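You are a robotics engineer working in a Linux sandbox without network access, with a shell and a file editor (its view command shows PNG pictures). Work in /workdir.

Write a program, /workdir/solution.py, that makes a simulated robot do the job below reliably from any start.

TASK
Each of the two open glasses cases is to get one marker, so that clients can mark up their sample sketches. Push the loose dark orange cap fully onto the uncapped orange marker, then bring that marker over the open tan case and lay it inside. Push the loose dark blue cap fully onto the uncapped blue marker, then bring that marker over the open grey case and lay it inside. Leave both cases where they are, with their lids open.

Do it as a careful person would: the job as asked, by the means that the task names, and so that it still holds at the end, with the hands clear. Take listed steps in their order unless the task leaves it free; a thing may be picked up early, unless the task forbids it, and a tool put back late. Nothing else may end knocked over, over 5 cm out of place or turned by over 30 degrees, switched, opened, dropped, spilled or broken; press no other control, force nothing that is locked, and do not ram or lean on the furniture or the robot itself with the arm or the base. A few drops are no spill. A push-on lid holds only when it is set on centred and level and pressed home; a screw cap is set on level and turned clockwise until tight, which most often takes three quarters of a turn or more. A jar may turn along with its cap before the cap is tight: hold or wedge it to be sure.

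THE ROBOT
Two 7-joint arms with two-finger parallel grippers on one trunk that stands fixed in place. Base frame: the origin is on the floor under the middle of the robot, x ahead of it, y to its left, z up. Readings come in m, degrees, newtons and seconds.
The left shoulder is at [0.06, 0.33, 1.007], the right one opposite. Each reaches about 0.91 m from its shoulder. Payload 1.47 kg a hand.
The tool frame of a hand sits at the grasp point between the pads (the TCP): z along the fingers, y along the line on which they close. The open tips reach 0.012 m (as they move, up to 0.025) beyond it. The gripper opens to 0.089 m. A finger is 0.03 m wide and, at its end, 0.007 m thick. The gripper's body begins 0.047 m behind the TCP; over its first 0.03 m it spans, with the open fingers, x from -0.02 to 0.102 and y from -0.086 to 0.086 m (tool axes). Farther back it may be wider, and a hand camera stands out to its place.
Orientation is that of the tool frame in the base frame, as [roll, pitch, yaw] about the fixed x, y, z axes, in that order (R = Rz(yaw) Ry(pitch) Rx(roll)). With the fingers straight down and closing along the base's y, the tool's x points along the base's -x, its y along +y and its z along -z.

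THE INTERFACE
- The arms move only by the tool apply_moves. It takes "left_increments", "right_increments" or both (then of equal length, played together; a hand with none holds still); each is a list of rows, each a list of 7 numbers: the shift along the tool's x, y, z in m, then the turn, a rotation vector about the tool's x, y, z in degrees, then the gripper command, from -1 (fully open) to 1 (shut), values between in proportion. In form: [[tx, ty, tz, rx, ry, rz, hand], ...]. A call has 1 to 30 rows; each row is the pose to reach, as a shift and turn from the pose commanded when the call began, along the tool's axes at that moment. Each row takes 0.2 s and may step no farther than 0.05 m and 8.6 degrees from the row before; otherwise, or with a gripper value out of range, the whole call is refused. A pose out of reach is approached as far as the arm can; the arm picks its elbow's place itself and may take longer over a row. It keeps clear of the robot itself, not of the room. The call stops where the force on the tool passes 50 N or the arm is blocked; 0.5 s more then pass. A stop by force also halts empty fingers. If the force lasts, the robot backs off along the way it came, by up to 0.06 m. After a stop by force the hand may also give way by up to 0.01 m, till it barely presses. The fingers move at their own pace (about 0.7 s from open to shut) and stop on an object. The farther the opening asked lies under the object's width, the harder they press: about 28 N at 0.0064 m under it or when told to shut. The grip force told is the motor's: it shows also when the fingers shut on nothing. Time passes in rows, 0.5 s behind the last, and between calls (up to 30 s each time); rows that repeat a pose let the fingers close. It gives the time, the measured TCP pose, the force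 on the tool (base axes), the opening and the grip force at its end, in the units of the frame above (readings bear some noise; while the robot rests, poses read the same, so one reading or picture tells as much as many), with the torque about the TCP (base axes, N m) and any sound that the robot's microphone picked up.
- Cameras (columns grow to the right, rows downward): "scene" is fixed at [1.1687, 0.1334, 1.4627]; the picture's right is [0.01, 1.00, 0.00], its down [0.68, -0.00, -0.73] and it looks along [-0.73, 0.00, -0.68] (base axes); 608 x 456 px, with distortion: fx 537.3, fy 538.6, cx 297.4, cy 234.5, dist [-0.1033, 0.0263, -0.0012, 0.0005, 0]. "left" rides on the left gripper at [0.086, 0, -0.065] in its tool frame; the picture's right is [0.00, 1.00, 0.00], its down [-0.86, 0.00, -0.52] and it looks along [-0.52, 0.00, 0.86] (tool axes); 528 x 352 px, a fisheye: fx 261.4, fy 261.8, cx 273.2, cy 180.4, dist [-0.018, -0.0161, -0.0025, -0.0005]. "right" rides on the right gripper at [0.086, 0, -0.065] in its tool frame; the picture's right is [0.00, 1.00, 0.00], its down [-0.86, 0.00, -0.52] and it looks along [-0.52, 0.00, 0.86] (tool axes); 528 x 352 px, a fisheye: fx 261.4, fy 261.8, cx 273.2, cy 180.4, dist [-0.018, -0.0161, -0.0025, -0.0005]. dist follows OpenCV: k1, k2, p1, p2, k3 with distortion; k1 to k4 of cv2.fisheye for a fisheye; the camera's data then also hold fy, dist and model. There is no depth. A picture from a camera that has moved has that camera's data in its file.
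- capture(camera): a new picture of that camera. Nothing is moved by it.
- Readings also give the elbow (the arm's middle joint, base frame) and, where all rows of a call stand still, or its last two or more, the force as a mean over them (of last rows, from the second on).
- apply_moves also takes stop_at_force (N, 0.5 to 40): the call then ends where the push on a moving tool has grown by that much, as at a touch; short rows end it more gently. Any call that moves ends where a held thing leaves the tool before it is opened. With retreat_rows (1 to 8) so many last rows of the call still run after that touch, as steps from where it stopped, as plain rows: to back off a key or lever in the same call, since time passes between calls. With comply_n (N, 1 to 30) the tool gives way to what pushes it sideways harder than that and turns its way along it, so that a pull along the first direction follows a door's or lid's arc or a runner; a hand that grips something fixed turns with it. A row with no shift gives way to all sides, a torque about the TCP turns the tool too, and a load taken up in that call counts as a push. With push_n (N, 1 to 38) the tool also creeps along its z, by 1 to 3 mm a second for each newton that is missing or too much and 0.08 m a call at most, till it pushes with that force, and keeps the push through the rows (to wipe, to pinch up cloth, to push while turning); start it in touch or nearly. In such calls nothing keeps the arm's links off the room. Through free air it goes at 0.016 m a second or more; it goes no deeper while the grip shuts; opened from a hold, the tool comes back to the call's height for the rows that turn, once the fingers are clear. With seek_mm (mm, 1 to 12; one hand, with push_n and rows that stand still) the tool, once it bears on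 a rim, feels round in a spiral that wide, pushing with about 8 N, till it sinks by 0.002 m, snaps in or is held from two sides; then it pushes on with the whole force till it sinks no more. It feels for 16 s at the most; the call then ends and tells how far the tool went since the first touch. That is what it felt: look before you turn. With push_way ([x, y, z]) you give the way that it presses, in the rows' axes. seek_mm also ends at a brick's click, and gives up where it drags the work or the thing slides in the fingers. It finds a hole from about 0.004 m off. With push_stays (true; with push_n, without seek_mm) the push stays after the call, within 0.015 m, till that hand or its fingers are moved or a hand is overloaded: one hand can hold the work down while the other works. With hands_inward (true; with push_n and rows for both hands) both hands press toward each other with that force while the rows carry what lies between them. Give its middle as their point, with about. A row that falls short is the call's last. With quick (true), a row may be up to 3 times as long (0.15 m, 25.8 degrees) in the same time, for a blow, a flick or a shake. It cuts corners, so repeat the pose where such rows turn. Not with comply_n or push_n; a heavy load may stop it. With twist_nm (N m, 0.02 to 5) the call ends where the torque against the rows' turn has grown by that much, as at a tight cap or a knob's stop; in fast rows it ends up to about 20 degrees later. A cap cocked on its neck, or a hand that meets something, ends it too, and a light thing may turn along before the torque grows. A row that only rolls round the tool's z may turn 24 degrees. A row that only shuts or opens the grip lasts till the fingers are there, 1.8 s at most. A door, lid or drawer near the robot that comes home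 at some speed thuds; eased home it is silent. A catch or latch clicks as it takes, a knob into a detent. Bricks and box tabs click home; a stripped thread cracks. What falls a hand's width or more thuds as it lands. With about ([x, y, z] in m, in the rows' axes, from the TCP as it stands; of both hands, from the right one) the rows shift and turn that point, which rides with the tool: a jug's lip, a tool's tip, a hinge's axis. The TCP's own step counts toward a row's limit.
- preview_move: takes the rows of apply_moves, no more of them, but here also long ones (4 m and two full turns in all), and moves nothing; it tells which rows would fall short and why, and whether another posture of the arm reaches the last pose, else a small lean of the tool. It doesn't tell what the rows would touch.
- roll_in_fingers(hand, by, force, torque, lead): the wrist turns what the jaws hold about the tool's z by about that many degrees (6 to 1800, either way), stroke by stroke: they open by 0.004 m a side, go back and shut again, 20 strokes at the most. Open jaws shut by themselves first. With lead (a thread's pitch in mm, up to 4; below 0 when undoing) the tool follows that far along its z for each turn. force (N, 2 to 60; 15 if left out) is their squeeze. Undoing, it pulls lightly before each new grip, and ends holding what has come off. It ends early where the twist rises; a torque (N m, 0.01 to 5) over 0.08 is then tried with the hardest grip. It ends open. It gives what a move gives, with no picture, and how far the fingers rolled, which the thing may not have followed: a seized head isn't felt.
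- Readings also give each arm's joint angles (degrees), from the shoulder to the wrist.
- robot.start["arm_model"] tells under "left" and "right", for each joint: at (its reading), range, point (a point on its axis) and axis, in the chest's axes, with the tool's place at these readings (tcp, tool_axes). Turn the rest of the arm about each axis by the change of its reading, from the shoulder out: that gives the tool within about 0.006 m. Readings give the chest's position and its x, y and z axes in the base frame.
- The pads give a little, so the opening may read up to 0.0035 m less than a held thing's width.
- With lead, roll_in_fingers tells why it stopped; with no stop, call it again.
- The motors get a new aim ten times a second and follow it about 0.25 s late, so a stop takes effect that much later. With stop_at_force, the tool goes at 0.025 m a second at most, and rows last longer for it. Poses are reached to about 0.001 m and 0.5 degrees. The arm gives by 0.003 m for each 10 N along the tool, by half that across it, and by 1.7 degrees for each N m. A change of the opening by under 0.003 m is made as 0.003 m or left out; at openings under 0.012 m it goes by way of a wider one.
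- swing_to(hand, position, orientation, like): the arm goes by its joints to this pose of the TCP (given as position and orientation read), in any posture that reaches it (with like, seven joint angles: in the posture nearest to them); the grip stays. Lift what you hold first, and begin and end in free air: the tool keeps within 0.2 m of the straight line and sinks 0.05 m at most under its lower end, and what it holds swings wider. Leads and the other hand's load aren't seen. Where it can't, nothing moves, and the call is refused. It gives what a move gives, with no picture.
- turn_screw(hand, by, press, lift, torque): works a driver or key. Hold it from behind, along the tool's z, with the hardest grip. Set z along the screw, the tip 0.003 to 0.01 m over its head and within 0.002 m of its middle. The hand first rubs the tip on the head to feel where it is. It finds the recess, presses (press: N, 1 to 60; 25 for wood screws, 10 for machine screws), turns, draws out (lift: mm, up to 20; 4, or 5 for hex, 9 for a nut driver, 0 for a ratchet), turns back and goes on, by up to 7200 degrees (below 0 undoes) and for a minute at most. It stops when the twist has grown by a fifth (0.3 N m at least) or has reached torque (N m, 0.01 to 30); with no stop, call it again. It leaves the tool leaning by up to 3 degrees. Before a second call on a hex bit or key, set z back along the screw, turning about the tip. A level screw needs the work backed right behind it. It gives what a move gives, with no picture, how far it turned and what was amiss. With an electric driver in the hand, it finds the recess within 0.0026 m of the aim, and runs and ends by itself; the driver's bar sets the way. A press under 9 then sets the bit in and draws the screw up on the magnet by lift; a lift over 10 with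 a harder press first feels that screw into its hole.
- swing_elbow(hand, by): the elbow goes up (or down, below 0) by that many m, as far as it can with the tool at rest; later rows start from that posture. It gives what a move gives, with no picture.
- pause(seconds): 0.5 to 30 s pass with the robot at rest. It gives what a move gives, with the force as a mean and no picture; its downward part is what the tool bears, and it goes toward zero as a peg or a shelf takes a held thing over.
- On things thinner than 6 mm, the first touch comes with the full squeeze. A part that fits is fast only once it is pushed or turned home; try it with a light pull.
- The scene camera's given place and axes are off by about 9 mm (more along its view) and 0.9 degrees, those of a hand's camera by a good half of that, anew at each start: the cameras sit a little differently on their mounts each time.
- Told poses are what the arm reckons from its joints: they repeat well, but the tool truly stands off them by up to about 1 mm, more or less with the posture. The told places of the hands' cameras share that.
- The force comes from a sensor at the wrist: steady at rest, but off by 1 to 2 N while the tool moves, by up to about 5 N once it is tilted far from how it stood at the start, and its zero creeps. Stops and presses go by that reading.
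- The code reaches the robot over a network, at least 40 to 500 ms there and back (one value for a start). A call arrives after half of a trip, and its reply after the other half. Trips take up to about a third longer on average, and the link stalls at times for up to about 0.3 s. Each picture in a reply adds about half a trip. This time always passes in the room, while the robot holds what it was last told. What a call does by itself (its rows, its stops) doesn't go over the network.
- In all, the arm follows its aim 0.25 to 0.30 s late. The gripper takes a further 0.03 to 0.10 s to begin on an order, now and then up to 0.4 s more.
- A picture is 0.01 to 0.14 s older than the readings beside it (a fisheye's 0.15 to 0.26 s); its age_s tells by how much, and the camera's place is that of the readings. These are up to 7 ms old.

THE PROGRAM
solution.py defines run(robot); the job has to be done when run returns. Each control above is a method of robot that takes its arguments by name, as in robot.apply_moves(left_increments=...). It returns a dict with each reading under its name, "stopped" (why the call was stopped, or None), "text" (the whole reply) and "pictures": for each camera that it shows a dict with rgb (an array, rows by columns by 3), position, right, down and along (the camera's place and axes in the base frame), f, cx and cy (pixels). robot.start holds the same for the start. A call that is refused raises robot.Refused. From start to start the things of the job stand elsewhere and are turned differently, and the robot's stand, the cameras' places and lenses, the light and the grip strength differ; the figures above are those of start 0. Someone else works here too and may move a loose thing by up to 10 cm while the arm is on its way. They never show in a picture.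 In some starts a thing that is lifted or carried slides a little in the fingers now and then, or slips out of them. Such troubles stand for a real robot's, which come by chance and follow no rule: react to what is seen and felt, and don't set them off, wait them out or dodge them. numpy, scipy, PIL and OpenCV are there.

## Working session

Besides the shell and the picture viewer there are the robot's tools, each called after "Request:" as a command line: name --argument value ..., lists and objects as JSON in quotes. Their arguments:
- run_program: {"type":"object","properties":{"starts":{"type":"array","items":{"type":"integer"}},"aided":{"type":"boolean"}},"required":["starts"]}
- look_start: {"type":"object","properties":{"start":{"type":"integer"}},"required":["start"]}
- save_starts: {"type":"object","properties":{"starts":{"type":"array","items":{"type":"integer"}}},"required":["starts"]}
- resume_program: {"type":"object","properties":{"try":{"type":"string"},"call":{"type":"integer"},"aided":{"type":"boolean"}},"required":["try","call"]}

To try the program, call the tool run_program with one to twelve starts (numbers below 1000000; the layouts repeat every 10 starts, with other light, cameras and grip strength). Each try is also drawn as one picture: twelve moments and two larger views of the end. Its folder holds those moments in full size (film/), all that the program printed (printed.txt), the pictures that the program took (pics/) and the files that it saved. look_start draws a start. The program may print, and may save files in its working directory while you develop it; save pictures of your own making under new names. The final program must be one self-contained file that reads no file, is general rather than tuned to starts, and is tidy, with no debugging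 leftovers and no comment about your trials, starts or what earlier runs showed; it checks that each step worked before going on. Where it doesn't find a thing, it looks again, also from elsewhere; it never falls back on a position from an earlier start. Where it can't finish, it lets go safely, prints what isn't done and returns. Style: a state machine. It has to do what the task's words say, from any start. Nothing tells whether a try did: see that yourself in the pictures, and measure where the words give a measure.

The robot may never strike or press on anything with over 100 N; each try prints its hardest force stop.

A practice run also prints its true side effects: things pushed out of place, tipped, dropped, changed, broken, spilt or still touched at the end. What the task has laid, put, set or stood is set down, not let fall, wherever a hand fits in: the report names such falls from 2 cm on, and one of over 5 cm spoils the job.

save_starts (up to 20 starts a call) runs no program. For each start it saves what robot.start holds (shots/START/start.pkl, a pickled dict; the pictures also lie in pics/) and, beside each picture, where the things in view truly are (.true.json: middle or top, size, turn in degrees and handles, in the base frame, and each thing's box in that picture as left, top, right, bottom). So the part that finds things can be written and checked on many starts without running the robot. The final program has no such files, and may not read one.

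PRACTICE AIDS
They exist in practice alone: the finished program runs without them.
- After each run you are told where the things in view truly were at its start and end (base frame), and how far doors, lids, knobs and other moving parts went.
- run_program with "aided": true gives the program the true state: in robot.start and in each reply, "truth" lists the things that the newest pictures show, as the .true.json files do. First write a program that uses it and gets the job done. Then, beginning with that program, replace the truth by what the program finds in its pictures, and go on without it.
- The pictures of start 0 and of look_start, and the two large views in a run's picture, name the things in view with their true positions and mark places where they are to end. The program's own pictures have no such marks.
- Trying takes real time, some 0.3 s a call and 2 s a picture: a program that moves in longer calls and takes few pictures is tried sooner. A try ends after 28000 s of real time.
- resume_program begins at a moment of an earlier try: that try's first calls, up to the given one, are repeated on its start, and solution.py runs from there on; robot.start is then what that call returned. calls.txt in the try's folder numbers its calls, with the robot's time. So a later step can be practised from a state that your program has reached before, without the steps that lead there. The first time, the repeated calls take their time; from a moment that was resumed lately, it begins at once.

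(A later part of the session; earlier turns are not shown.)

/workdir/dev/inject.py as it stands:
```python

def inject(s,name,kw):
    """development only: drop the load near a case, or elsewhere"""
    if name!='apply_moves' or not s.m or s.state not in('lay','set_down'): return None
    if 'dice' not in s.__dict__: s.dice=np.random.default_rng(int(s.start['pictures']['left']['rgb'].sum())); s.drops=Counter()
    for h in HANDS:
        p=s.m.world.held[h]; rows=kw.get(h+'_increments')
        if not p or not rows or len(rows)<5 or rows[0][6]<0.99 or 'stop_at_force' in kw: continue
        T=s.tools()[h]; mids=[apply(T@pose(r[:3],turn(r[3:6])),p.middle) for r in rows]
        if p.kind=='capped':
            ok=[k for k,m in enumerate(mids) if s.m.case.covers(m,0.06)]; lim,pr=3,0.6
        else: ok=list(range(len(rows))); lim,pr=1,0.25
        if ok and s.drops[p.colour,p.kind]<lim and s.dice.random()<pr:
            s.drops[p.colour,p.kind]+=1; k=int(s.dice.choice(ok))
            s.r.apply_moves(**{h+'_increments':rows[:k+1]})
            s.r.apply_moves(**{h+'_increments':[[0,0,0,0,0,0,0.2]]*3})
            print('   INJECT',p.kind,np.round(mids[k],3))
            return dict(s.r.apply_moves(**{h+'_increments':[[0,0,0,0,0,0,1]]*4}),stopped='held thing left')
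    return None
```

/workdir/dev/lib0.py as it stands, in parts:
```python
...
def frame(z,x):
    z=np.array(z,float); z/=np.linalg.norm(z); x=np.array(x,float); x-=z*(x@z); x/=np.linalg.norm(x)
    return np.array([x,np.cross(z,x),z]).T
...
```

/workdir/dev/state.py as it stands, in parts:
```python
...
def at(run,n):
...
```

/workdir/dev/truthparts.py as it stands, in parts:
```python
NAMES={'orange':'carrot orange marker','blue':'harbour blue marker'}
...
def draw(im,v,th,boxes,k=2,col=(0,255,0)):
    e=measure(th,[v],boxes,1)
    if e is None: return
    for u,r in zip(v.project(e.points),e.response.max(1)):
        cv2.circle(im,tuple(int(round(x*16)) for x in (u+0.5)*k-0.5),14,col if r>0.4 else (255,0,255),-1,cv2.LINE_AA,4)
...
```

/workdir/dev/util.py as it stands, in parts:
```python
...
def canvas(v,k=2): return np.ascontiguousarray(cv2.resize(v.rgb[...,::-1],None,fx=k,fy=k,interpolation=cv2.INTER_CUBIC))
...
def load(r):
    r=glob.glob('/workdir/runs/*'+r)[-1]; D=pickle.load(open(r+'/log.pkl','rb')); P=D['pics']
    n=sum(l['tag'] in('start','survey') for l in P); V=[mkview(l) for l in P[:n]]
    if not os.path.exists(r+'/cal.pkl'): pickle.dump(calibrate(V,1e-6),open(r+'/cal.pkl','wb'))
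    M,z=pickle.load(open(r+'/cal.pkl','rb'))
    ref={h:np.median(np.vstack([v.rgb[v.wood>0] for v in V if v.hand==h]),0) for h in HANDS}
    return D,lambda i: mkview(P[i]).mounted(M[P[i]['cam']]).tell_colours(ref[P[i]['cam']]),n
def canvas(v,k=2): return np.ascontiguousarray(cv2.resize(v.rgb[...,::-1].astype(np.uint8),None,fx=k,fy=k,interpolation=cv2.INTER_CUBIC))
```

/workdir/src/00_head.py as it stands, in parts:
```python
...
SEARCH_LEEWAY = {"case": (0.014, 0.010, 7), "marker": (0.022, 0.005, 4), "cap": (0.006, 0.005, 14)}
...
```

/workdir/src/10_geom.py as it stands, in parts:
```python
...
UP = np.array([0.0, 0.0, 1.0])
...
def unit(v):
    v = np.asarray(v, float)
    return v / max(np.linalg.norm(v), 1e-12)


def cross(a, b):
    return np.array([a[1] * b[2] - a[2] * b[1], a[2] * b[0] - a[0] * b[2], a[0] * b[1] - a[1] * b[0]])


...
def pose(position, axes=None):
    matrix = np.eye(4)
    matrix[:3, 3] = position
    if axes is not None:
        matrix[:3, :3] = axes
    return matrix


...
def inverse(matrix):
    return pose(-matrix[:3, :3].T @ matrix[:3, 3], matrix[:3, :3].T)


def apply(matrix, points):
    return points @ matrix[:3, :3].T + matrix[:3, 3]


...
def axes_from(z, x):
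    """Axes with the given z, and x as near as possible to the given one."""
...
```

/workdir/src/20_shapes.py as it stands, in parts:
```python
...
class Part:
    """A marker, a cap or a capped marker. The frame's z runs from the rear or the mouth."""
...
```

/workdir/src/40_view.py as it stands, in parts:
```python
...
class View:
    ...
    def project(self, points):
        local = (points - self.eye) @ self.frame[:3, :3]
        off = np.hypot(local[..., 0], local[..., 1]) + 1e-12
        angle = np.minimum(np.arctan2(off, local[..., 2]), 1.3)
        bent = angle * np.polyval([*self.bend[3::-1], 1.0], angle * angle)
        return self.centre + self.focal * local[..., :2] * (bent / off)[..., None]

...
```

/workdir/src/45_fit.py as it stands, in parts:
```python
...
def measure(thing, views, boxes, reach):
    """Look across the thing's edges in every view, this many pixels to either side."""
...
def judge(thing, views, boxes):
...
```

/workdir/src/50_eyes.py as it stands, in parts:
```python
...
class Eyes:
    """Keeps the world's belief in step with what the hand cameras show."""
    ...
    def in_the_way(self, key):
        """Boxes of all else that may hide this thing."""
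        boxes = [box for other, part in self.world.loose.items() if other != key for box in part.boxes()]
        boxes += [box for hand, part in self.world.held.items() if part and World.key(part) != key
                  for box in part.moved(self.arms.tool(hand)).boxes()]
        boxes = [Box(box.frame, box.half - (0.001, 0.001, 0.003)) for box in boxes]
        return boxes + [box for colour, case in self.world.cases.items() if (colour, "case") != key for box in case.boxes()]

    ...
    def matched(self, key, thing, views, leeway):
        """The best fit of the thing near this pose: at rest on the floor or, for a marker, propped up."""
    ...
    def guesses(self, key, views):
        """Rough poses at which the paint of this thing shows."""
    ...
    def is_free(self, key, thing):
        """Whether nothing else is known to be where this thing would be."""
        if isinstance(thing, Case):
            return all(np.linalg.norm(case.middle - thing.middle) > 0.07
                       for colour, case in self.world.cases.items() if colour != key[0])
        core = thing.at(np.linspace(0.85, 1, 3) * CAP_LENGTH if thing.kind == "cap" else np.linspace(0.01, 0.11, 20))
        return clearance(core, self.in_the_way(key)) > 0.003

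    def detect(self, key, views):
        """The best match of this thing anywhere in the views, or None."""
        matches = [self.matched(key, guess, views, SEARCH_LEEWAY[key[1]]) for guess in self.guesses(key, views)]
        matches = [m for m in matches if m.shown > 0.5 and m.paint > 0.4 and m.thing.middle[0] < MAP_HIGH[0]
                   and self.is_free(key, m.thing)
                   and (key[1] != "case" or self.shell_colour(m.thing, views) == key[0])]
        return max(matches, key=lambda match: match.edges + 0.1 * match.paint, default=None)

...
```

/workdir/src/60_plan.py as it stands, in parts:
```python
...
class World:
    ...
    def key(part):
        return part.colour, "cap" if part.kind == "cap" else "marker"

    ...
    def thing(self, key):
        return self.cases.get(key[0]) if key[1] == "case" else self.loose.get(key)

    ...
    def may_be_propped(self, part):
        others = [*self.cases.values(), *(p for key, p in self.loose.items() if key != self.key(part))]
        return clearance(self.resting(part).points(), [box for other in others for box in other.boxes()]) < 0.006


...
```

View /workdir/dev/a.png

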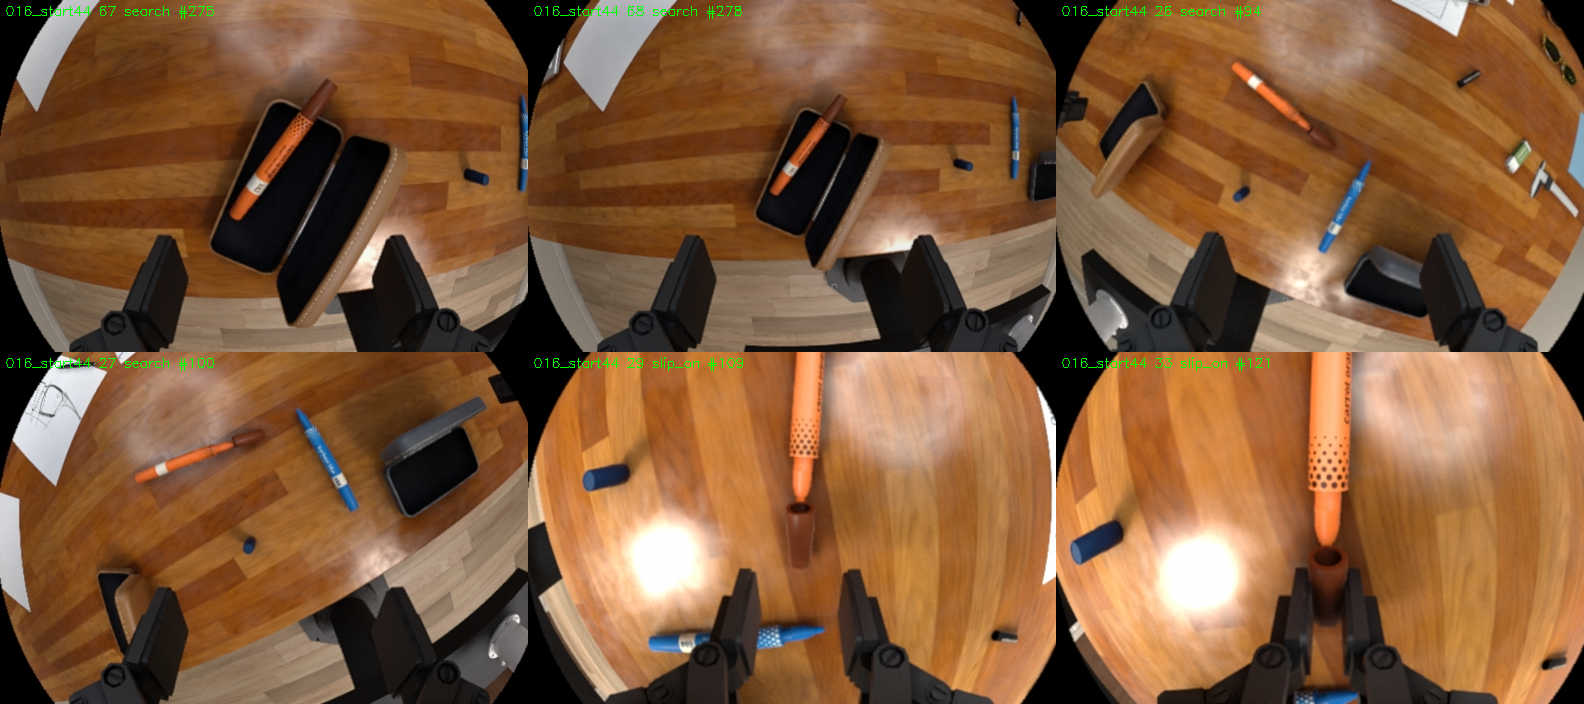

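```bash
cd /workdir && export OMP_NUM_THREADS=1 OPENBLAS_NUM_THREADS=1; cat > dev/t4.py <<'EOF'
exec(open('/workdir/dev/state.py').read())
run=sys.argv[1]; key=(sys.argv[2],'marker')
D,get,n=load(run)
md=lambda m: m and '%s ax %s sh %.2f e %.2f p %.2f'%(np.round(m.thing.at(.075),4),np.round(m.thing.frame[:3,2],2),m.shown,m.edges,m.paint)
for i in map(int,sys.argv[3:]):
    l=D['pics'][i]; _,A,W,P=at(run,l['n']-1); W.capped.add(key[0]); W.loose.pop(key,None)
    E=Eyes(A,W); v=get(i)
    tr={t['name']:t for t in l['truth']}; m,c=np.array(tr[NAMES[key[0]]]['centre']),np.array(tr[NAMES[key[0]]+' cap']['centre'])
    T=Part('capped',key[0],pose(m-unit(c-m)*.075,axes_from(c-m,UP))); print('true',md(judge(T,[v],E.in_the_way(key))),E.is_free(key,T))
    if len(sys.argv)==4:
        for g in E.guesses(key,[v]): r=E.matched(key,g,[v],SEARCH_LEEWAY['marker']); print(np.round(g.middle,3),np.round(g.axis,2),W.may_be_propped(g),'->',md(r),E.is_free(key,r.thing))
    print('detect',md(E.detect(key,[v])))
EOF
python3 dev/t4.py 016_start44 orange 67
```

```text
true [0.612 0.299 0.772] ax [ 0.77 -0.61  0.16] sh 1.00 e 0.48 p 0.90 True
[0.61  0.3   0.758] [-0.81  0.59  0.  ] True -> [0.6151 0.2954 0.7596] ax [-0.79  0.61  0.  ] sh 0.96 e 0.37 p 0.40 False
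[0.61  0.3   0.758] [ 0.81 -0.59 -0.  ] True -> [0.6119 0.2999 0.7718] ax [ 0.78 -0.62  0.07] sh 1.00 e 0.50 p 0.93 True
[0.589 0.315 0.758] [-0.81  0.59  0.  ] True -> [0.5889 0.3201 0.7596] ax [-0.81  0.59  0.  ] sh 0.99 e 0.34 p 0.43 True
[0.589 0.315 0.758] [ 0.81 -0.59 -0.  ] True -> [0.6104 0.2976 0.7596] ax [ 0.79 -0.61  0.  ] sh 0.96 e 0.40 p 0.81 True
[0.646 0.273 0.758] [-0.81  0.59  0.  ] True -> [0.6589 0.259  0.7596] ax [-0.82  0.57  0.  ] sh 0.96 e 0.38 p 0.26 False
[0.646 0.273 0.758] [ 0.81 -0.59 -0.  ] True -> [0.6509 0.265  0.7596] ax [ 0.82 -0.57  0.  ] sh 0.96 e 0.33 p 0.19 False
[0.616 0.297 0.772] [-0.81  0.59  0.  ] True -> [0.6149 0.2951 0.7596] ax [-0.79  0.61  0.  ] sh 0.96 e 0.37 p 0.40 False
[0.616 0.297 0.772] [ 0.81 -0.59 -0.  ] True -> [0.6135 0.3016 0.7704] ax [ 0.76 -0.65  0.1 ] sh 1.00 e 0.50 p 0.78 True
[0.595 0.312 0.772] [-0.81  0.59  0.  ] True -> [0.5958 0.3149 0.7596] ax [-0.8   0.59  0.  ] sh 0.97 e 0.29 p 0.43 True
[0.595 0.312 0.772] [ 0.81 -0.59 -0.  ] True -> [0.6095 0.3016 0.7596] ax [ 0.78 -0.62  0.  ] sh 0.95 e 0.39 p 0.93 True
[0.652 0.27  0.772] [-0.81  0.59  0.  ] True -> [0.6591 0.2587 0.7576] ax [-0.82  0.57  0.  ] sh 0.96 e 0.38 p 0.26 False
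[0.652 0.27  0.772] [ 0.81 -0.59 -0.  ] True -> [0.6473 0.2673 0.7576] ax [ 0.82 -0.58  0.  ] sh 0.96 e 0.34 p 0.23 False
detect [0.6119 0.2999 0.7718] ax [ 0.78 -0.62  0.07] sh 1.00 e 0.50 p 0.93
```

```bash
cd /workdir && export OMP_NUM_THREADS=1 OPENBLAS_NUM_THREADS=1; cat > dev/t5.py <<'EOF'
exec(open('/workdir/dev/state.py').read())
run=sys.argv[1]; key=(sys.argv[2],'marker'); i=int(sys.argv[3])
D,get,n=load(run); l=D['pics'][i]; _,A,W,P=at(run,l['n']-1); E=Eyes(A,W); v=get(i)
tr={t['name']:t for t in l['truth']}; m,c=np.array(tr[NAMES[key[0]]]['centre']),np.array(tr[NAMES[key[0]]+' cap']['centre'])
T=Part('capped',key[0],pose(m-unit(c-m)*.075,axes_from(c-m,UP)))
e=measure(T,[v],E.in_the_way(key),3); L=apply(inverse(T.frame),e.points); side=abs(e.across@T.axis)<0.3; sg=e.across@cross(UP,T.axis)>0
np.set_printoptions(precision=2)
for lo,hi in((0,.035),(.036,.05),(.05,.119),(.12,.16)):
    for s in(True,False):
        k=side&(sg==s)&(L[:,2]>lo)&(L[:,2]<hi); print(lo,s,k.sum(),e.response[k].mean(0))
print('rims',(~side).sum(),e.response[~side].mean(0))
im=canvas(v,5); draw(im,v,T,E.in_the_way(key),5); u=(v.project(T.middle)*5).astype(int); cv2.imwrite('dev/a.png',im[max(u[1]-400,0):u[1]+400,u[0]-350:u[0]+350])
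EOF
python3 dev/t5.py 016_start44 orange 67
```

```text
0 True 8 [0.05 0.04 0.02 0.03 0.12 0.29 0.24]
0 False 8 [0.   0.01 0.1  0.3  0.16 0.21 0.38]
0.036 True 4 [0.07 0.02 0.   0.01 0.09 0.3  0.17]
0.036 False 4 [0.   0.   0.07 0.3  0.13 0.   0.  ]
0.05 True 17 [0.06 0.04 0.   0.01 0.1  0.3  0.18]
0.05 False 17 [0.   0.   0.08 0.3  0.17 0.21 0.4 ]
0.12 True 10 [0.22 0.12 0.13 0.36 0.94 0.55 0.2 ]
0.12 False 10 [0.2  0.19 0.54 0.59 0.34 0.19 0.1 ]
rims 43 [0.1  0.17 0.39 0.43 0.31 0.26 0.17]
```

View /workdir/dev/a.png

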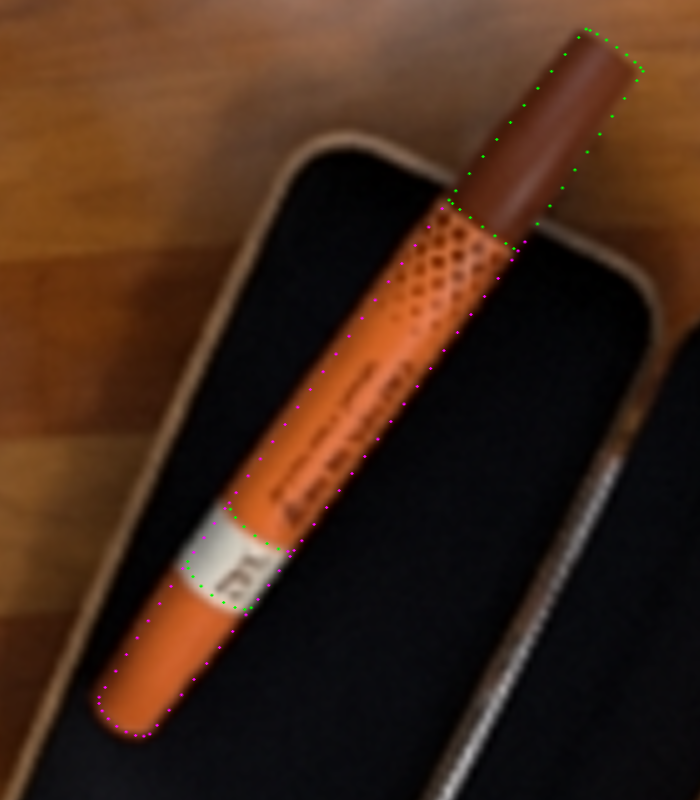

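```bash
cd /workdir && cat build.sh && wc -l src/* && cat src/00_head* src/40_view* src/45_fit*
```

```text
#!/bin/bash
cd /workdir
case $1 in
 stub) cat src/[0-4]*.py dev/stub_eyes.py src/[67]*.py dev/spy.py > solution.py;;
 drop) cat src/*.py dev/spy.py dev/inject.py > solution.py;;
 spy) cat src/*.py dev/spy.py > solution.py;;
 *) cat src/*.py > solution.py;;
esac
python3 -c "import ast;ast.parse(open('solution.py').read())"
   86 src/00_head.py
   94 src/10_geom.py
  220 src/20_shapes.py
  140 src/30_arms.py
  171 src/40_view.py
  185 src/45_fit.py
  235 src/50_eyes.py
  420 src/60_plan.py
  465 src/70_machine.py
 2016 total
"""Cap the orange and the blue marker and lay each one in its glasses case.

A state machine. The hand cameras calibrate themselves on the table's grain, find
the things by colour and fit their outlines. A marker is laid across the table, its
cap is tipped over, lined up with the nib and slid on, and the two shut hands squeeze
the pair till the cap snaps home. Then the marker is tilted into its case. Every
state checks its result, and the next one is picked from what is seen and felt.
"""

import itertools
from collections import Counter
from copy import copy
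from dataclasses import dataclass, replace
from functools import lru_cache

import cv2
import numpy as np
from scipy.spatial.transform import Rotation

JOBS = (("orange", "tan"), ("blue", "grey"))

# The table's height is taken as built unless the cameras find it off by more than this.
TABLE_HEIGHT, TABLE_DOUBT = 0.75, 0.003

# The part of the table that is searched, and the size of a cell in maps of it.
MAP_LOW, MAP_HIGH, MAP_STEP = np.array([0.25, -0.60]), np.array([0.88, 0.60]), 0.003

# Pictures are scaled so that the table's wood has this colour.
WOOD = np.array([154.0, 91.0, 39.0])
PAINTS = ("orange", "dark orange", "blue", "dark blue", "white", "lining")

# How the inside of an edge differs from its outside; PLAIN edges have like colours on both sides.
REDDER, COOLER, LIGHTER, PLAIN = range(4)

# Edges are sought in brightness and, weighted more, in two colour differences.
TONE_AXES = np.array([[0.33, 0.33, 0.33], [1.0, -1.0, 0.0], [0.0, 0.8, -0.8]], np.float32).T
EDGE_CONTRAST, FIT_STIFFNESS, SIGHT = 0.5, 1.8, 0.42

# How far a fit may move a thing (along, aside, degrees), and what its share of matching edges means.
FOLLOW_LEEWAY = (0.005, 0.004, 6)
SEARCH_LEEWAY = {"case": (0.014, 0.010, 7), "marker": (0.022, 0.005, 4), "cap": (0.006, 0.005, 14)}
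ABSENT, LIKELY, SURE = 0.35, 0.45, 0.72
FOUND = {"case": 0.58, "marker": 0.58, "cap": 0.58}

# Sizes in metres. Profiles are (distance along the axis, radius).
RADIUS = 0.0076
MARKER_LENGTH, SHOULDER, CAP_LENGTH = 0.150, 0.119, 0.039
BAND = (0.0355, 0.050)
BARREL = ((0.0, 0.0064), (BAND[0], RADIUS), (SHOULDER, RADIUS))
NIB = ((SHOULDER, 0.0052), (0.136, 0.0052), (0.142, 0.0028), (MARKER_LENGTH, 0.0014))
CAP = ((0.0, RADIUS), (CAP_LENGTH, 0.0062))
LENGTH = {"marker": MARKER_LENGTH, "cap": CAP_LENGTH, "capped": SHOULDER + CAP_LENGTH}

CASE_INNER, CASE_OUTER = (0.080, 0.035), (0.0835, 0.0385)
CASE_FLOOR, CASE_RIM, CASE_CORNER = 0.002, 0.022, 0.012
LID_ANGLE, LID_DEPTH = 100.0, 0.022

FULL_OPENING, FINGER_HALF, FINGER_THICK = 0.0887, 0.015, 0.007
FINGER_CORE = (0.0, 0.048, -0.01)
FINGER_EDGES = (((0.0140, 0.0470, 0.0113), (0.0143, 0.0499, 0.0115)), ((0.0100, 0.0451, 0.0117), (-0.012, 0.0451, 0.0117)),
                ((-0.0148, 0.0449, 0.009), (-0.0148, 0.0448, -0.022)), ((0.0153, 0.0518, 0.0100), (0.0153, 0.0518, -0.002)))
UPPER_ARM, FOREARM, FOREARM_SKEW, WRIST_BACK, WRIST_ASIDE = 0.298, 0.351, 0.222, 0.247, 0.076
MAX_STRETCH, MAX_WRIST_ROLL, LEAST_WRIST_FOLD = 0.635, 150.0, 14.0
RELEASE_OPENING, LEAST_GRIP = 0.026, 0.009

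# The cap is held this far from its mouth, is set down this far before the nib, and slides on to these depths.
CAP_GRIP, LINE_UP_GAP = 0.024, 0.008
ENTRY_DEPTH, CATCH_DEPTH, LOOSE_DEPTH = 0.007, 0.012, 0.0295

# The shut hands start this far from the marker's ends; the cost of each turn of a hand to it.
PUSH_GAP, MOST_PUSH = 0.004, 40.0
PUSH_SPINS = {180: 0.0, 0: 0.5, 90: 1.0, -90: 1.0}

# Poses of the left hand for the first look (x, y, z, yaw, pitch); the right one mirrors them.
SURVEY_POSES = ((0.56, 0.22, 0.97, -90, 0), (0.53, 0.21, 1.00, -10, 28), (0.60, 0.14, 0.92, 10, 0))

# Offsets of the cap (aside, up) to try in turn, should its rim catch on the neck.
PROBES = ((0.0, 0.0), (0.0008, 0.0004), (-0.0008, 0.0004), (0.0, 0.001))

# How often a state may be entered for one marker.
VISITS = {"search": 16, "take": 36, "set_down": 26, "shove": 5, "slip_on": 10, "press_home": 10, "lay": 10, "decide": 160}



# With every so many setbacks the marker is taken to another place for capping.
SETBACKS_IN_PLACE = 4


# ---------------------------------------------------------------- pictures

def blur(image, sigma):
    return cv2.GaussianBlur(image, (0, 0), sigma)


def ramp(values, zero, one):
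    return np.clip((values - zero) / (one - zero), 0, 1)


def disc(radius):
    return cv2.getStructuringElement(cv2.MORPH_ELLIPSE, (2 * radius + 1,) * 2)


def plane(low, high, spacing, height):
    """A level grid of points."""
    xs, ys = (np.arange(a, b, spacing, dtype=np.float32) for a, b in zip(low, high))
    return np.stack([*np.meshgrid(xs, ys, indexing="ij"), np.full((len(xs), len(ys)), height, np.float32)], -1)


def sample(image, pixels):
    pixels = np.asarray(pixels, np.float32)
    grid = pixels if pixels.ndim == 3 else pixels[None]
    values = cv2.remap(image, grid[..., 0], grid[..., 1], cv2.INTER_LINEAR, borderMode=cv2.BORDER_REPLICATE)
    return values if pixels.ndim == 3 else values[0]


class View:
    """A hand camera's picture, with the camera's pose and the hands that block it."""

    def __init__(self, picture, hand, tool, blockers):
        self.hand, self.tool, self.blockers = hand, tool, blockers
        self.rgb = picture["rgb"].astype(np.float32)
        self.focal = np.array([picture["f"], picture["fy"]])
        self.centre = np.array([picture["cx"], picture["cy"]])
        self.bend = np.asarray(picture["dist"], float)
        left, _, right = np.linalg.svd(np.array([picture[k] for k in ("right", "down", "along")]).T)
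        self.frame = pose(picture["position"], left @ right)
        red, green, blue = cv2.split(blur(self.rgb, 1.0) + 1)
        wood = (red > 35) & (green > 0.40 * red) & (green < 0.82 * red) & (blue < 0.52 * red)
        self.wood = cv2.erode(wood.astype(np.float32), disc(3))

    @property
    def eye(self):
        return self.frame[:3, 3]

    def mounted(self, mount):
        """Place the camera by its pose in the tool frame."""
        self.frame = self.tool @ mount
        return self

    def tell_colours(self, wood):
        """Rate every pixel for each paint, with the table's wood as the measure of the light."""
        smooth = blur(self.rgb, 0.8)
        red, green, blue = cv2.split(smooth * (WOOD / wood).astype(np.float32) + 3)
        warmth, hue = (red - blue) / (red + blue), (green - blue) / np.maximum(red - blue, 8)
        warm = ramp(warmth, 0.22, 0.36)
        clipped = ramp(smooth[..., 0], 236, 250) * ramp(warmth, 0.36, 0.46) * ramp(hue, 0.56, 0.48)
        neutral = ramp(abs(warmth - 0.03), 0.22, 0.12)
        paint = {
            "orange": np.maximum(warm * ramp(hue, 0.44, 0.38) * ramp(red, 135, 185), clipped),
            "dark orange": warm * ramp(hue, 0.39, 0.31) * ramp(red, 185, 145),
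            "blue": ramp(warmth, -0.2, -0.4) * ramp(blue, 55, 90),
            "dark blue": ramp(warmth, -0.06, -0.2) * ramp(green, 95, 65),
            "white": ramp(abs(warmth - 0.08), 0.3, 0.17) * ramp(green, 95, 135),
            "lining": neutral * ramp(red, 62, 40)}
        self.paint = np.stack([paint[name] for name in PAINTS], -1).astype(np.float32)
        self.warmth, self.tone = warmth, np.sqrt(blur(self.rgb, 0.6) + 4) @ TONE_AXES
        red, green, blue = (np.log(channel + 6) for channel in (red, green, blue))
        self.tint = np.stack([(red - green - 0.6 * (green - blue)) / 0.10, (blue - red) / 0.35, green / 0.3, 0 * red], -1)
        self.hands = np.zeros_like(red)
        for box in self.blockers:
            pixels = self.project(box.surface(0.02))
            if self.inside(pixels).any():
                cv2.fillConvexPoly(self.hands, cv2.convexHull(pixels.astype(np.int32)), 1.0)
        return self

    def project(self, points):
        local = (points - self.eye) @ self.frame[:3, :3]
        off = np.hypot(local[..., 0], local[..., 1]) + 1e-12
        angle = np.minimum(np.arctan2(off, local[..., 2]), 1.3)
        bent = angle * np.polyval([*self.bend[3::-1], 1.0], angle * angle)
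        return self.centre + self.focal * local[..., :2] * (bent / off)[..., None]

    def inside(self, pixels, border=3):
        size = np.array(self.rgb.shape[1::-1])
        lit = np.linalg.norm((pixels - self.centre) / self.focal, axis=-1) < 0.96
        return lit & ((pixels >= border) & (pixels < size - 1 - border)).all(-1)

    def shows(self, points, boxes=(), margin=0.001):
        seen = self.inside(self.project(points))
        for box in (*self.blockers, *boxes):
            seen &= ~box.hides(self.eye, points, margin)
        return seen

    def steep(self, points, least=0.5):
        """Which of the points are looked down on, not seen at a grazing angle."""
        rays = points - self.eye
        return -rays[..., 2] > least * np.linalg.norm(rays, axis=-1)


def grain(view, grid, sigma):
    """The table's grain as one view shows it on a grid, and where it shows it."""
    pixels = view.project(grid)
    valid = (sample(view.wood, pixels) * (view.inside(pixels) & view.steep(grid, 0.55)) > 0.99).astype(np.float32)
    light = np.log(sample(view.rgb, pixels)[..., :2].sum(-1) + 10) * valid
    fine, coarse = (blur(light, s) / (blur(valid, s) + 1e-6) for s in (sigma, 4 * sigma))
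    return fine - coarse, cv2.erode(valid, disc(int(2 * sigma))) > 0


def grain_slopes(view, points, gx, gy):
    """How the grain seen at the points changes with the camera's pose and the table's height."""
    rays = points - view.eye
    slope = np.stack([gx, gy, -(gx * rays[:, 0] + gy * rays[:, 1]) / rays[:, 2]], -1)
    local = slope @ view.frame[:3, :3]
    return np.hstack([-local, -np.cross(rays @ view.frame[:3, :3], local), slope[:, 2:]])


def finger_errors(views, reach):
    """How far the open fingers' edges show off their places, and the slopes of that by the mount."""
    view, offsets = views[0], np.arange(-reach, reach, 0.0002)
    light = np.log(blur(np.mean([v.rgb.sum(-1) for v in views], axis=0), 0.7) + 40)
    points, across = [], []
    for side, (start, end) in itertools.product((1, -1), np.array(FINGER_EDGES)):
        line, core = (apply(view.tool, p * [1, side, 1]) for p in (np.linspace(start, end, 5), np.array(FINGER_CORE)))
        normal = unit(cross(line[-1] - line[0], line[0] - view.eye))
        points += list(line)
        across += [normal * np.sign((line[0] - core) @ normal)] * len(line)
    points, across = np.array(points), np.array(across)
    rise = np.gradient(sample(light, view.project(points[:, None] + across[:, None] * offsets[:, None])), axis=1)
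    rise = np.maximum(rise, 1e-4) ** 6
    local = across @ view.frame[:3, :3]
    return rise @ offsets / rise.sum(1), np.hstack([local, np.cross((points - view.eye) @ view.frame[:3, :3], local)])


def calibrate(views, doubt):
    """The cameras' mount errors and the table's height that put the fingers in place and make the grain agree.

    The unknowns are the height, six for each mount, and six for the arm's own small error in each view.
    """
    spreads = [doubt] + ([0.005] * 3 + [0.01] * 3) * 2 + ([0.0004] * 3 + [0.0012] * 3) * len(views)
    unknowns, prior = np.zeros(len(spreads)), np.diag(1 / np.array(spreads) ** 2)
    pick = np.eye(len(spreads))
    mounts = {"left": pick[1:7], "right": pick[7:13]}
    picks = {view: np.vstack([mounts[view.hand] + pick[13 + 6 * k:19 + 6 * k], pick[:1]]) for k, view in enumerate(views)}
    told = {view.hand: inverse(view.tool) @ view.frame for view in views}
    for spacing, sigma, reach in [(0.004, 1.3, 0.014)] * 6 + [(0.002, 1.0, 0.005)] * 4 + [(0.0012, 1.0, 0.002)] * 2:
        terms = []
        for hand in HANDS:
            own = [view.mounted(told[hand] @ twisted(mounts[hand] @ unknowns)) for view in views if view.hand == hand]
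            error, slopes = finger_errors(own, reach)
            terms.append((error, slopes, mounts[hand], max(1.5 * np.median(abs(error)), 0.0001), 2))
            middle = np.mean([view.eye[:2] for view in own], axis=0)
            grid = plane(middle - 0.2, middle + 0.2, spacing, TABLE_HEIGHT + unknowns[0])
            layers = [(view, *grain(view.mounted(told[hand] @ twisted(picks[view] @ unknowns)), grid, sigma)) for view in own]
            for (first, a, valid_a), (second, b, valid_b) in itertools.combinations(layers, 2):
                both = valid_a & valid_b
                if both.sum() > 100:
                    gx, gy = (g[both] for g in np.gradient((a + b) / 2, spacing))
                    error, slopes = (a - b)[both], [grain_slopes(view, grid[both], gx, gy) for view in (first, second)]
                    terms.append((error, np.hstack(slopes), np.vstack([picks[first], -picks[second]]),
                                  1.5 * np.median(abs(error)), 12 * sigma ** 2))
        normal, gradient = prior.copy(), -prior @ unknowns
        for error, slopes, columns, spread, repeats in terms:
            weight = 1 / (1 + (error / (2 * spread)) ** 2) / (repeats * spread ** 2)
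            normal += columns.T @ (slopes.T @ (slopes * weight[:, None])) @ columns
            gradient -= columns.T @ (slopes.T @ (weight * error))
        unknowns += np.linalg.solve(normal, gradient)
    return {hand: told[hand] @ twisted(mounts[hand] @ unknowns) for hand in HANDS}, TABLE_HEIGHT + unknowns[0]


# ---------------------------------------------------------------- outlines

def rim_edges(points, outward, face, eye):
    """For a rim between a side and an end face: the way across it, and which of the two show at each point."""
    rays = points - eye
    across = np.cross(np.cross(face, outward), rays)
    across /= np.linalg.norm(across, axis=1)[:, None] + 1e-12
    face_seen, side_seen = rays @ face < 0, (rays * outward).sum(1) < 0
    out = np.where(face_seen[:, None], outward, face)
    return across * np.sign((across * out).sum(1))[:, None], face_seen, side_seen


def paint_at(part, station):
    if part.kind == "cap" or (part.kind == "capped" and station > SHOULDER):
        return "dark " + part.colour
    return "white" if BAND[0] < station < BAND[1] else part.colour


def part_edges(part, eye):
    """Groups of (points, ways out, tint within) along a part's edges, in its own frame."""
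    profile, facing = part.profile(), bearing(eye)
    tint = REDDER if part.colour == "orange" else COOLER
    breaks = sorted({*profile[:, 0], *(BAND if part.kind != "cap" else ())})
    for low, high in zip(breaks, breaks[1:]):
        first, last = np.interp([low + 1e-6, high - 1e-6], *profile.T)
        slope = (last - first) / (high - low)
        cosine = (first + slope * (eye[2] - low)) / (np.hypot(*eye[:2]) + 1e-9)
        slant = np.linalg.norm(cross(UP, unit(eye - UP * (low + high) / 2)))
        count = int((high - low) * slant / (0.002 if part.kind == "cap" else 0.004)) + 1
        stations = (np.arange(count) + 0.5) / count * (high - low)
        for side in (1, -1) if abs(cosine) < 1 else ():
            radial = heading(facing + side * np.degrees(np.arccos(cosine)))
            yield (np.outer(first + slope * stations, radial) + np.outer(low + stations, UP),
                   np.tile(unit(radial - slope * UP), (count, 1)),
                   COOLER if paint_at(part, low + stations[0]) == "white" else tint)
    rims = [(0.0, profile[0, 1], -1, False), (part.length, profile[-1, 1], 1, False)]
    if part.kind != "cap":
        rims += [(BAND[0], RADIUS, -1, True), (BAND[1], RADIUS, 1, True), (SHOULDER, RADIUS, 1, part.kind == "capped")]
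    for station, radius, way, painted in rims:
        radial = np.array([heading(facing + angle) for angle in range(0, 360, 20 if radius > 0.003 else 60)])
        points = radial * radius + UP * station
        across, face_seen, side_seen = rim_edges(points, radial, UP * way, eye)
        outline = (face_seen != side_seen) & (not painted) & (station != SHOULDER)
        crease = side_seen if painted else (face_seen | side_seen) & ~outline
        yield points[outline], across[outline], tint
        if painted:
            across *= np.sign(across[:, 2:] * way)
        yield points[crease], across[crease], LIGHTER if painted else PLAIN


@lru_cache(maxsize=None)
def rounded(half, corner):
    """Points round a rectangle with round corners, and the way out at each."""
    a, b = np.subtract(half, corner)
    spots = [((x, side * b), 90 * side) for x in np.linspace(-a, a, 14) for side in (1, -1)]
    spots += [((side * a, y), 90 - 90 * side) for y in np.linspace(-b, b, 9) for side in (1, -1)]
    spots += [(np.sign(heading(angle)[:2]) * (a, b), angle) for angle in range(45, 360, 90)]
    outward = np.array([heading(angle) for _, angle in spots])
    return np.array([(*xy, 0.0) for xy, _ in spots]) + corner * outward, outward


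def case_edges(case, eye):
    """Groups of (points, ways out, tint within) along the rims of tray and lid, in the case's frame."""
    wall = CASE_OUTER[0] - CASE_INNER[0]
    for frame, face in ((pose(UP * CASE_RIM), UP), (inverse(case.frame) @ case.lid_frame, -UP)):
        for half, corner in ((CASE_INNER, CASE_CORNER), (CASE_OUTER, CASE_CORNER + wall)):
            points, outward = rounded(half, corner)
            across, face_seen, side_seen = rim_edges(points, outward, face, apply(inverse(frame), eye))
            seen, way, tint = (face_seen, -1, LIGHTER) if half == CASE_INNER else (face_seen | side_seen, 1, PLAIN)
            yield apply(frame, points[seen]), way * across[seen] @ frame[:3, :3].T, tint


def patches(thing, eye):
    """Points that a thing covers as seen from the eye, and the paint expected at each."""
    if isinstance(thing, Case):
        grid = plane((-0.07, -0.024), (0.071, 0.025), 0.016, 0.0).reshape(-1, 3)
        frames = [shifted(thing.frame, UP * CASE_RIM)]
        frames += [thing.lid_frame] if apply(inverse(thing.lid_frame), eye)[2] < -0.02 else []
        points = np.vstack([apply(frame, grid) for frame in frames])
        return points, ["lining"] * len(points)
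    stations = np.arange(0.004, thing.length - 0.003, 0.004)
    axis = thing.at(stations)
    aside = unit(cross(thing.axis, thing.middle - eye)) * 0.003
    points = np.vstack([axis + aside, axis - aside])
    rays = eye - points
    return (points + rays * (RADIUS / np.linalg.norm(rays, axis=1))[:, None],
            [paint_at(thing, station) for station in stations] * 2)


@dataclass
class Edges:
    """Points on a thing's edges; per point the size of a pixel and how much like an edge each offset looks."""
    points: np.ndarray
    across: np.ndarray
    pixel: np.ndarray
    response: np.ndarray


def self_hiding(thing, eye):
    behind_lid = isinstance(thing, Case) and apply(inverse(thing.lid_frame), eye)[2] > 0
    if not behind_lid:
        return []
    lid = thing.lid_box()
    return [Box(lid.frame, lid.half - 0.004)]


def measure(thing, views, boxes, reach):
    """Look across the thing's edges in every view, this many pixels to either side."""
    offsets, found = np.arange(-reach - 3, reach + 4), []
    for view in views:
        groups = list((case_edges if isinstance(thing, Case) else part_edges)(thing, apply(inverse(thing.frame), view.eye)))
        points = apply(thing.frame, np.vstack([group[0] for group in groups]))
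        across = np.vstack([group[1] for group in groups]) @ thing.frame[:3, :3].T
        tints = np.array([tint for group, _, tint in groups for _ in group], int)
        seen = view.shows(points, boxes + self_hiding(thing, view.eye))
        if not seen.any():
            continue
        points, across, tints = points[seen], across[seen], tints[seen]
        pixel = np.linalg.norm(points - view.eye, axis=1) / view.focal[0]
        pixels = view.project(points[:, None] + across[:, None] * (pixel[:, None] * offsets)[..., None])
        tones = sample(view.tone, pixels)
        change = np.linalg.norm(tones[:, 4:-2] - tones[:, 2:-4], axis=-1)
        crest = (change / (cv2.dilate(change, np.ones((1, 5))) + 1e-6)) ** 4
        tint = np.take_along_axis(sample(view.tint, pixels), tints[:, None, None], 2)[..., 0]
        step = cv2.filter2D(tint, -1, np.array([[1, 1, 1, 0, -1, -1, -1]]) / 3)
        step = np.clip(step, 0, 1) * (step / (cv2.dilate(abs(step), np.ones((1, 9))) + 1e-6)) ** 2
        sharp = crest * change ** 2 / (change ** 2 + EDGE_CONTRAST ** 2)
        response = np.where((tints == PLAIN)[:, None], 0.8 * sharp, sharp * (0.3 + 0.3 * step[:, 3:-3]) + 0.4 * step[:, 3:-3])
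        found.append((points, across, pixel, response * view.inside(pixels[:, 3:-3])))
    return Edges(*map(np.concatenate, zip(*found))) if found else None


def fit(thing, views, boxes, freedom):
    """Move the thing, by about the twists in the rows of freedom at most, till its edges lie on those seen."""
    moved, dice = np.zeros(len(freedom)), np.random.default_rng(0)
    for spread in (1.0, 0.4, 0.15, None, None):
        nearest = min(np.linalg.norm(thing.middle - view.eye) / view.focal[0] for view in views)
        span = np.linalg.norm(freedom[:, :3], axis=1).max() / nearest
        reach = int(np.clip(2.5 * span * spread, 4, 70)) if spread else 3
        edges = measure(thing, views, boxes, reach)
        if edges is None:
            break
        levers = np.hstack([edges.across, np.cross(edges.points - thing.middle, edges.across)])
        slopes = levers @ freedom.T / edges.pixel[:, None]
        if spread:
            trials = np.vstack([0 * moved, dice.uniform(-1.5, 1.5, (1500, len(moved))) * spread])
            width = max(0.09 * span * spread, 0.6)
            smooth = cv2.GaussianBlur(edges.response.astype(np.float32), (2 * int(3 * width) + 1, 1), width)
            columns = np.clip(np.rint(trials @ slopes.T).astype(int) + reach, 0, 2 * reach)
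            gains = smooth[np.arange(len(slopes)), columns].sum(1) * width
            step = trials[np.argmax(gains - FIT_STIFFNESS * ((moved + trials) ** 2).sum(1))]
        else:
            offsets = np.arange(-reach, reach + 1)
            weights = (edges.response * np.exp(-offsets ** 2 / 4.5)) ** 2
            weight = weights.sum(1)
            error = weights @ offsets / (weight + 1e-6)
            normal = slopes.T @ (slopes * weight[:, None]) + 4 * np.eye(len(moved))
            step = np.linalg.solve(normal, slopes.T @ (weight * error) - 4 * moved)
        thing, moved = thing.moved(pose(thing.middle) @ twisted(step @ freedom) @ pose(-thing.middle)), moved + step
    return thing


@dataclass
class Match:
    """How well a thing agrees with the views: the share of it in sight, and how its edges and paint fit."""
    thing: object
    shown: float
    edges: float
    paint: float


def judge(thing, views, boxes):
    shown, paints = 0.0, []
    for view in views:
        points, names = patches(thing, view.eye)
        seen = view.shows(points, boxes + self_hiding(thing, view.eye))
        shown = max(shown, seen.mean())
        values = sample(view.paint, view.project(points))[np.arange(len(points)), [PAINTS.index(n) for n in names]]
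        paints += list(values[seen])
    edges = measure(thing, views, boxes, 1)
    if edges is None or not paints:
        return Match(thing, 0.0, 0.0, 0.0)
    return Match(thing, shown, (edges.response * (0.8, 1, 0.8)).max(1).mean(), np.mean(paints))
```

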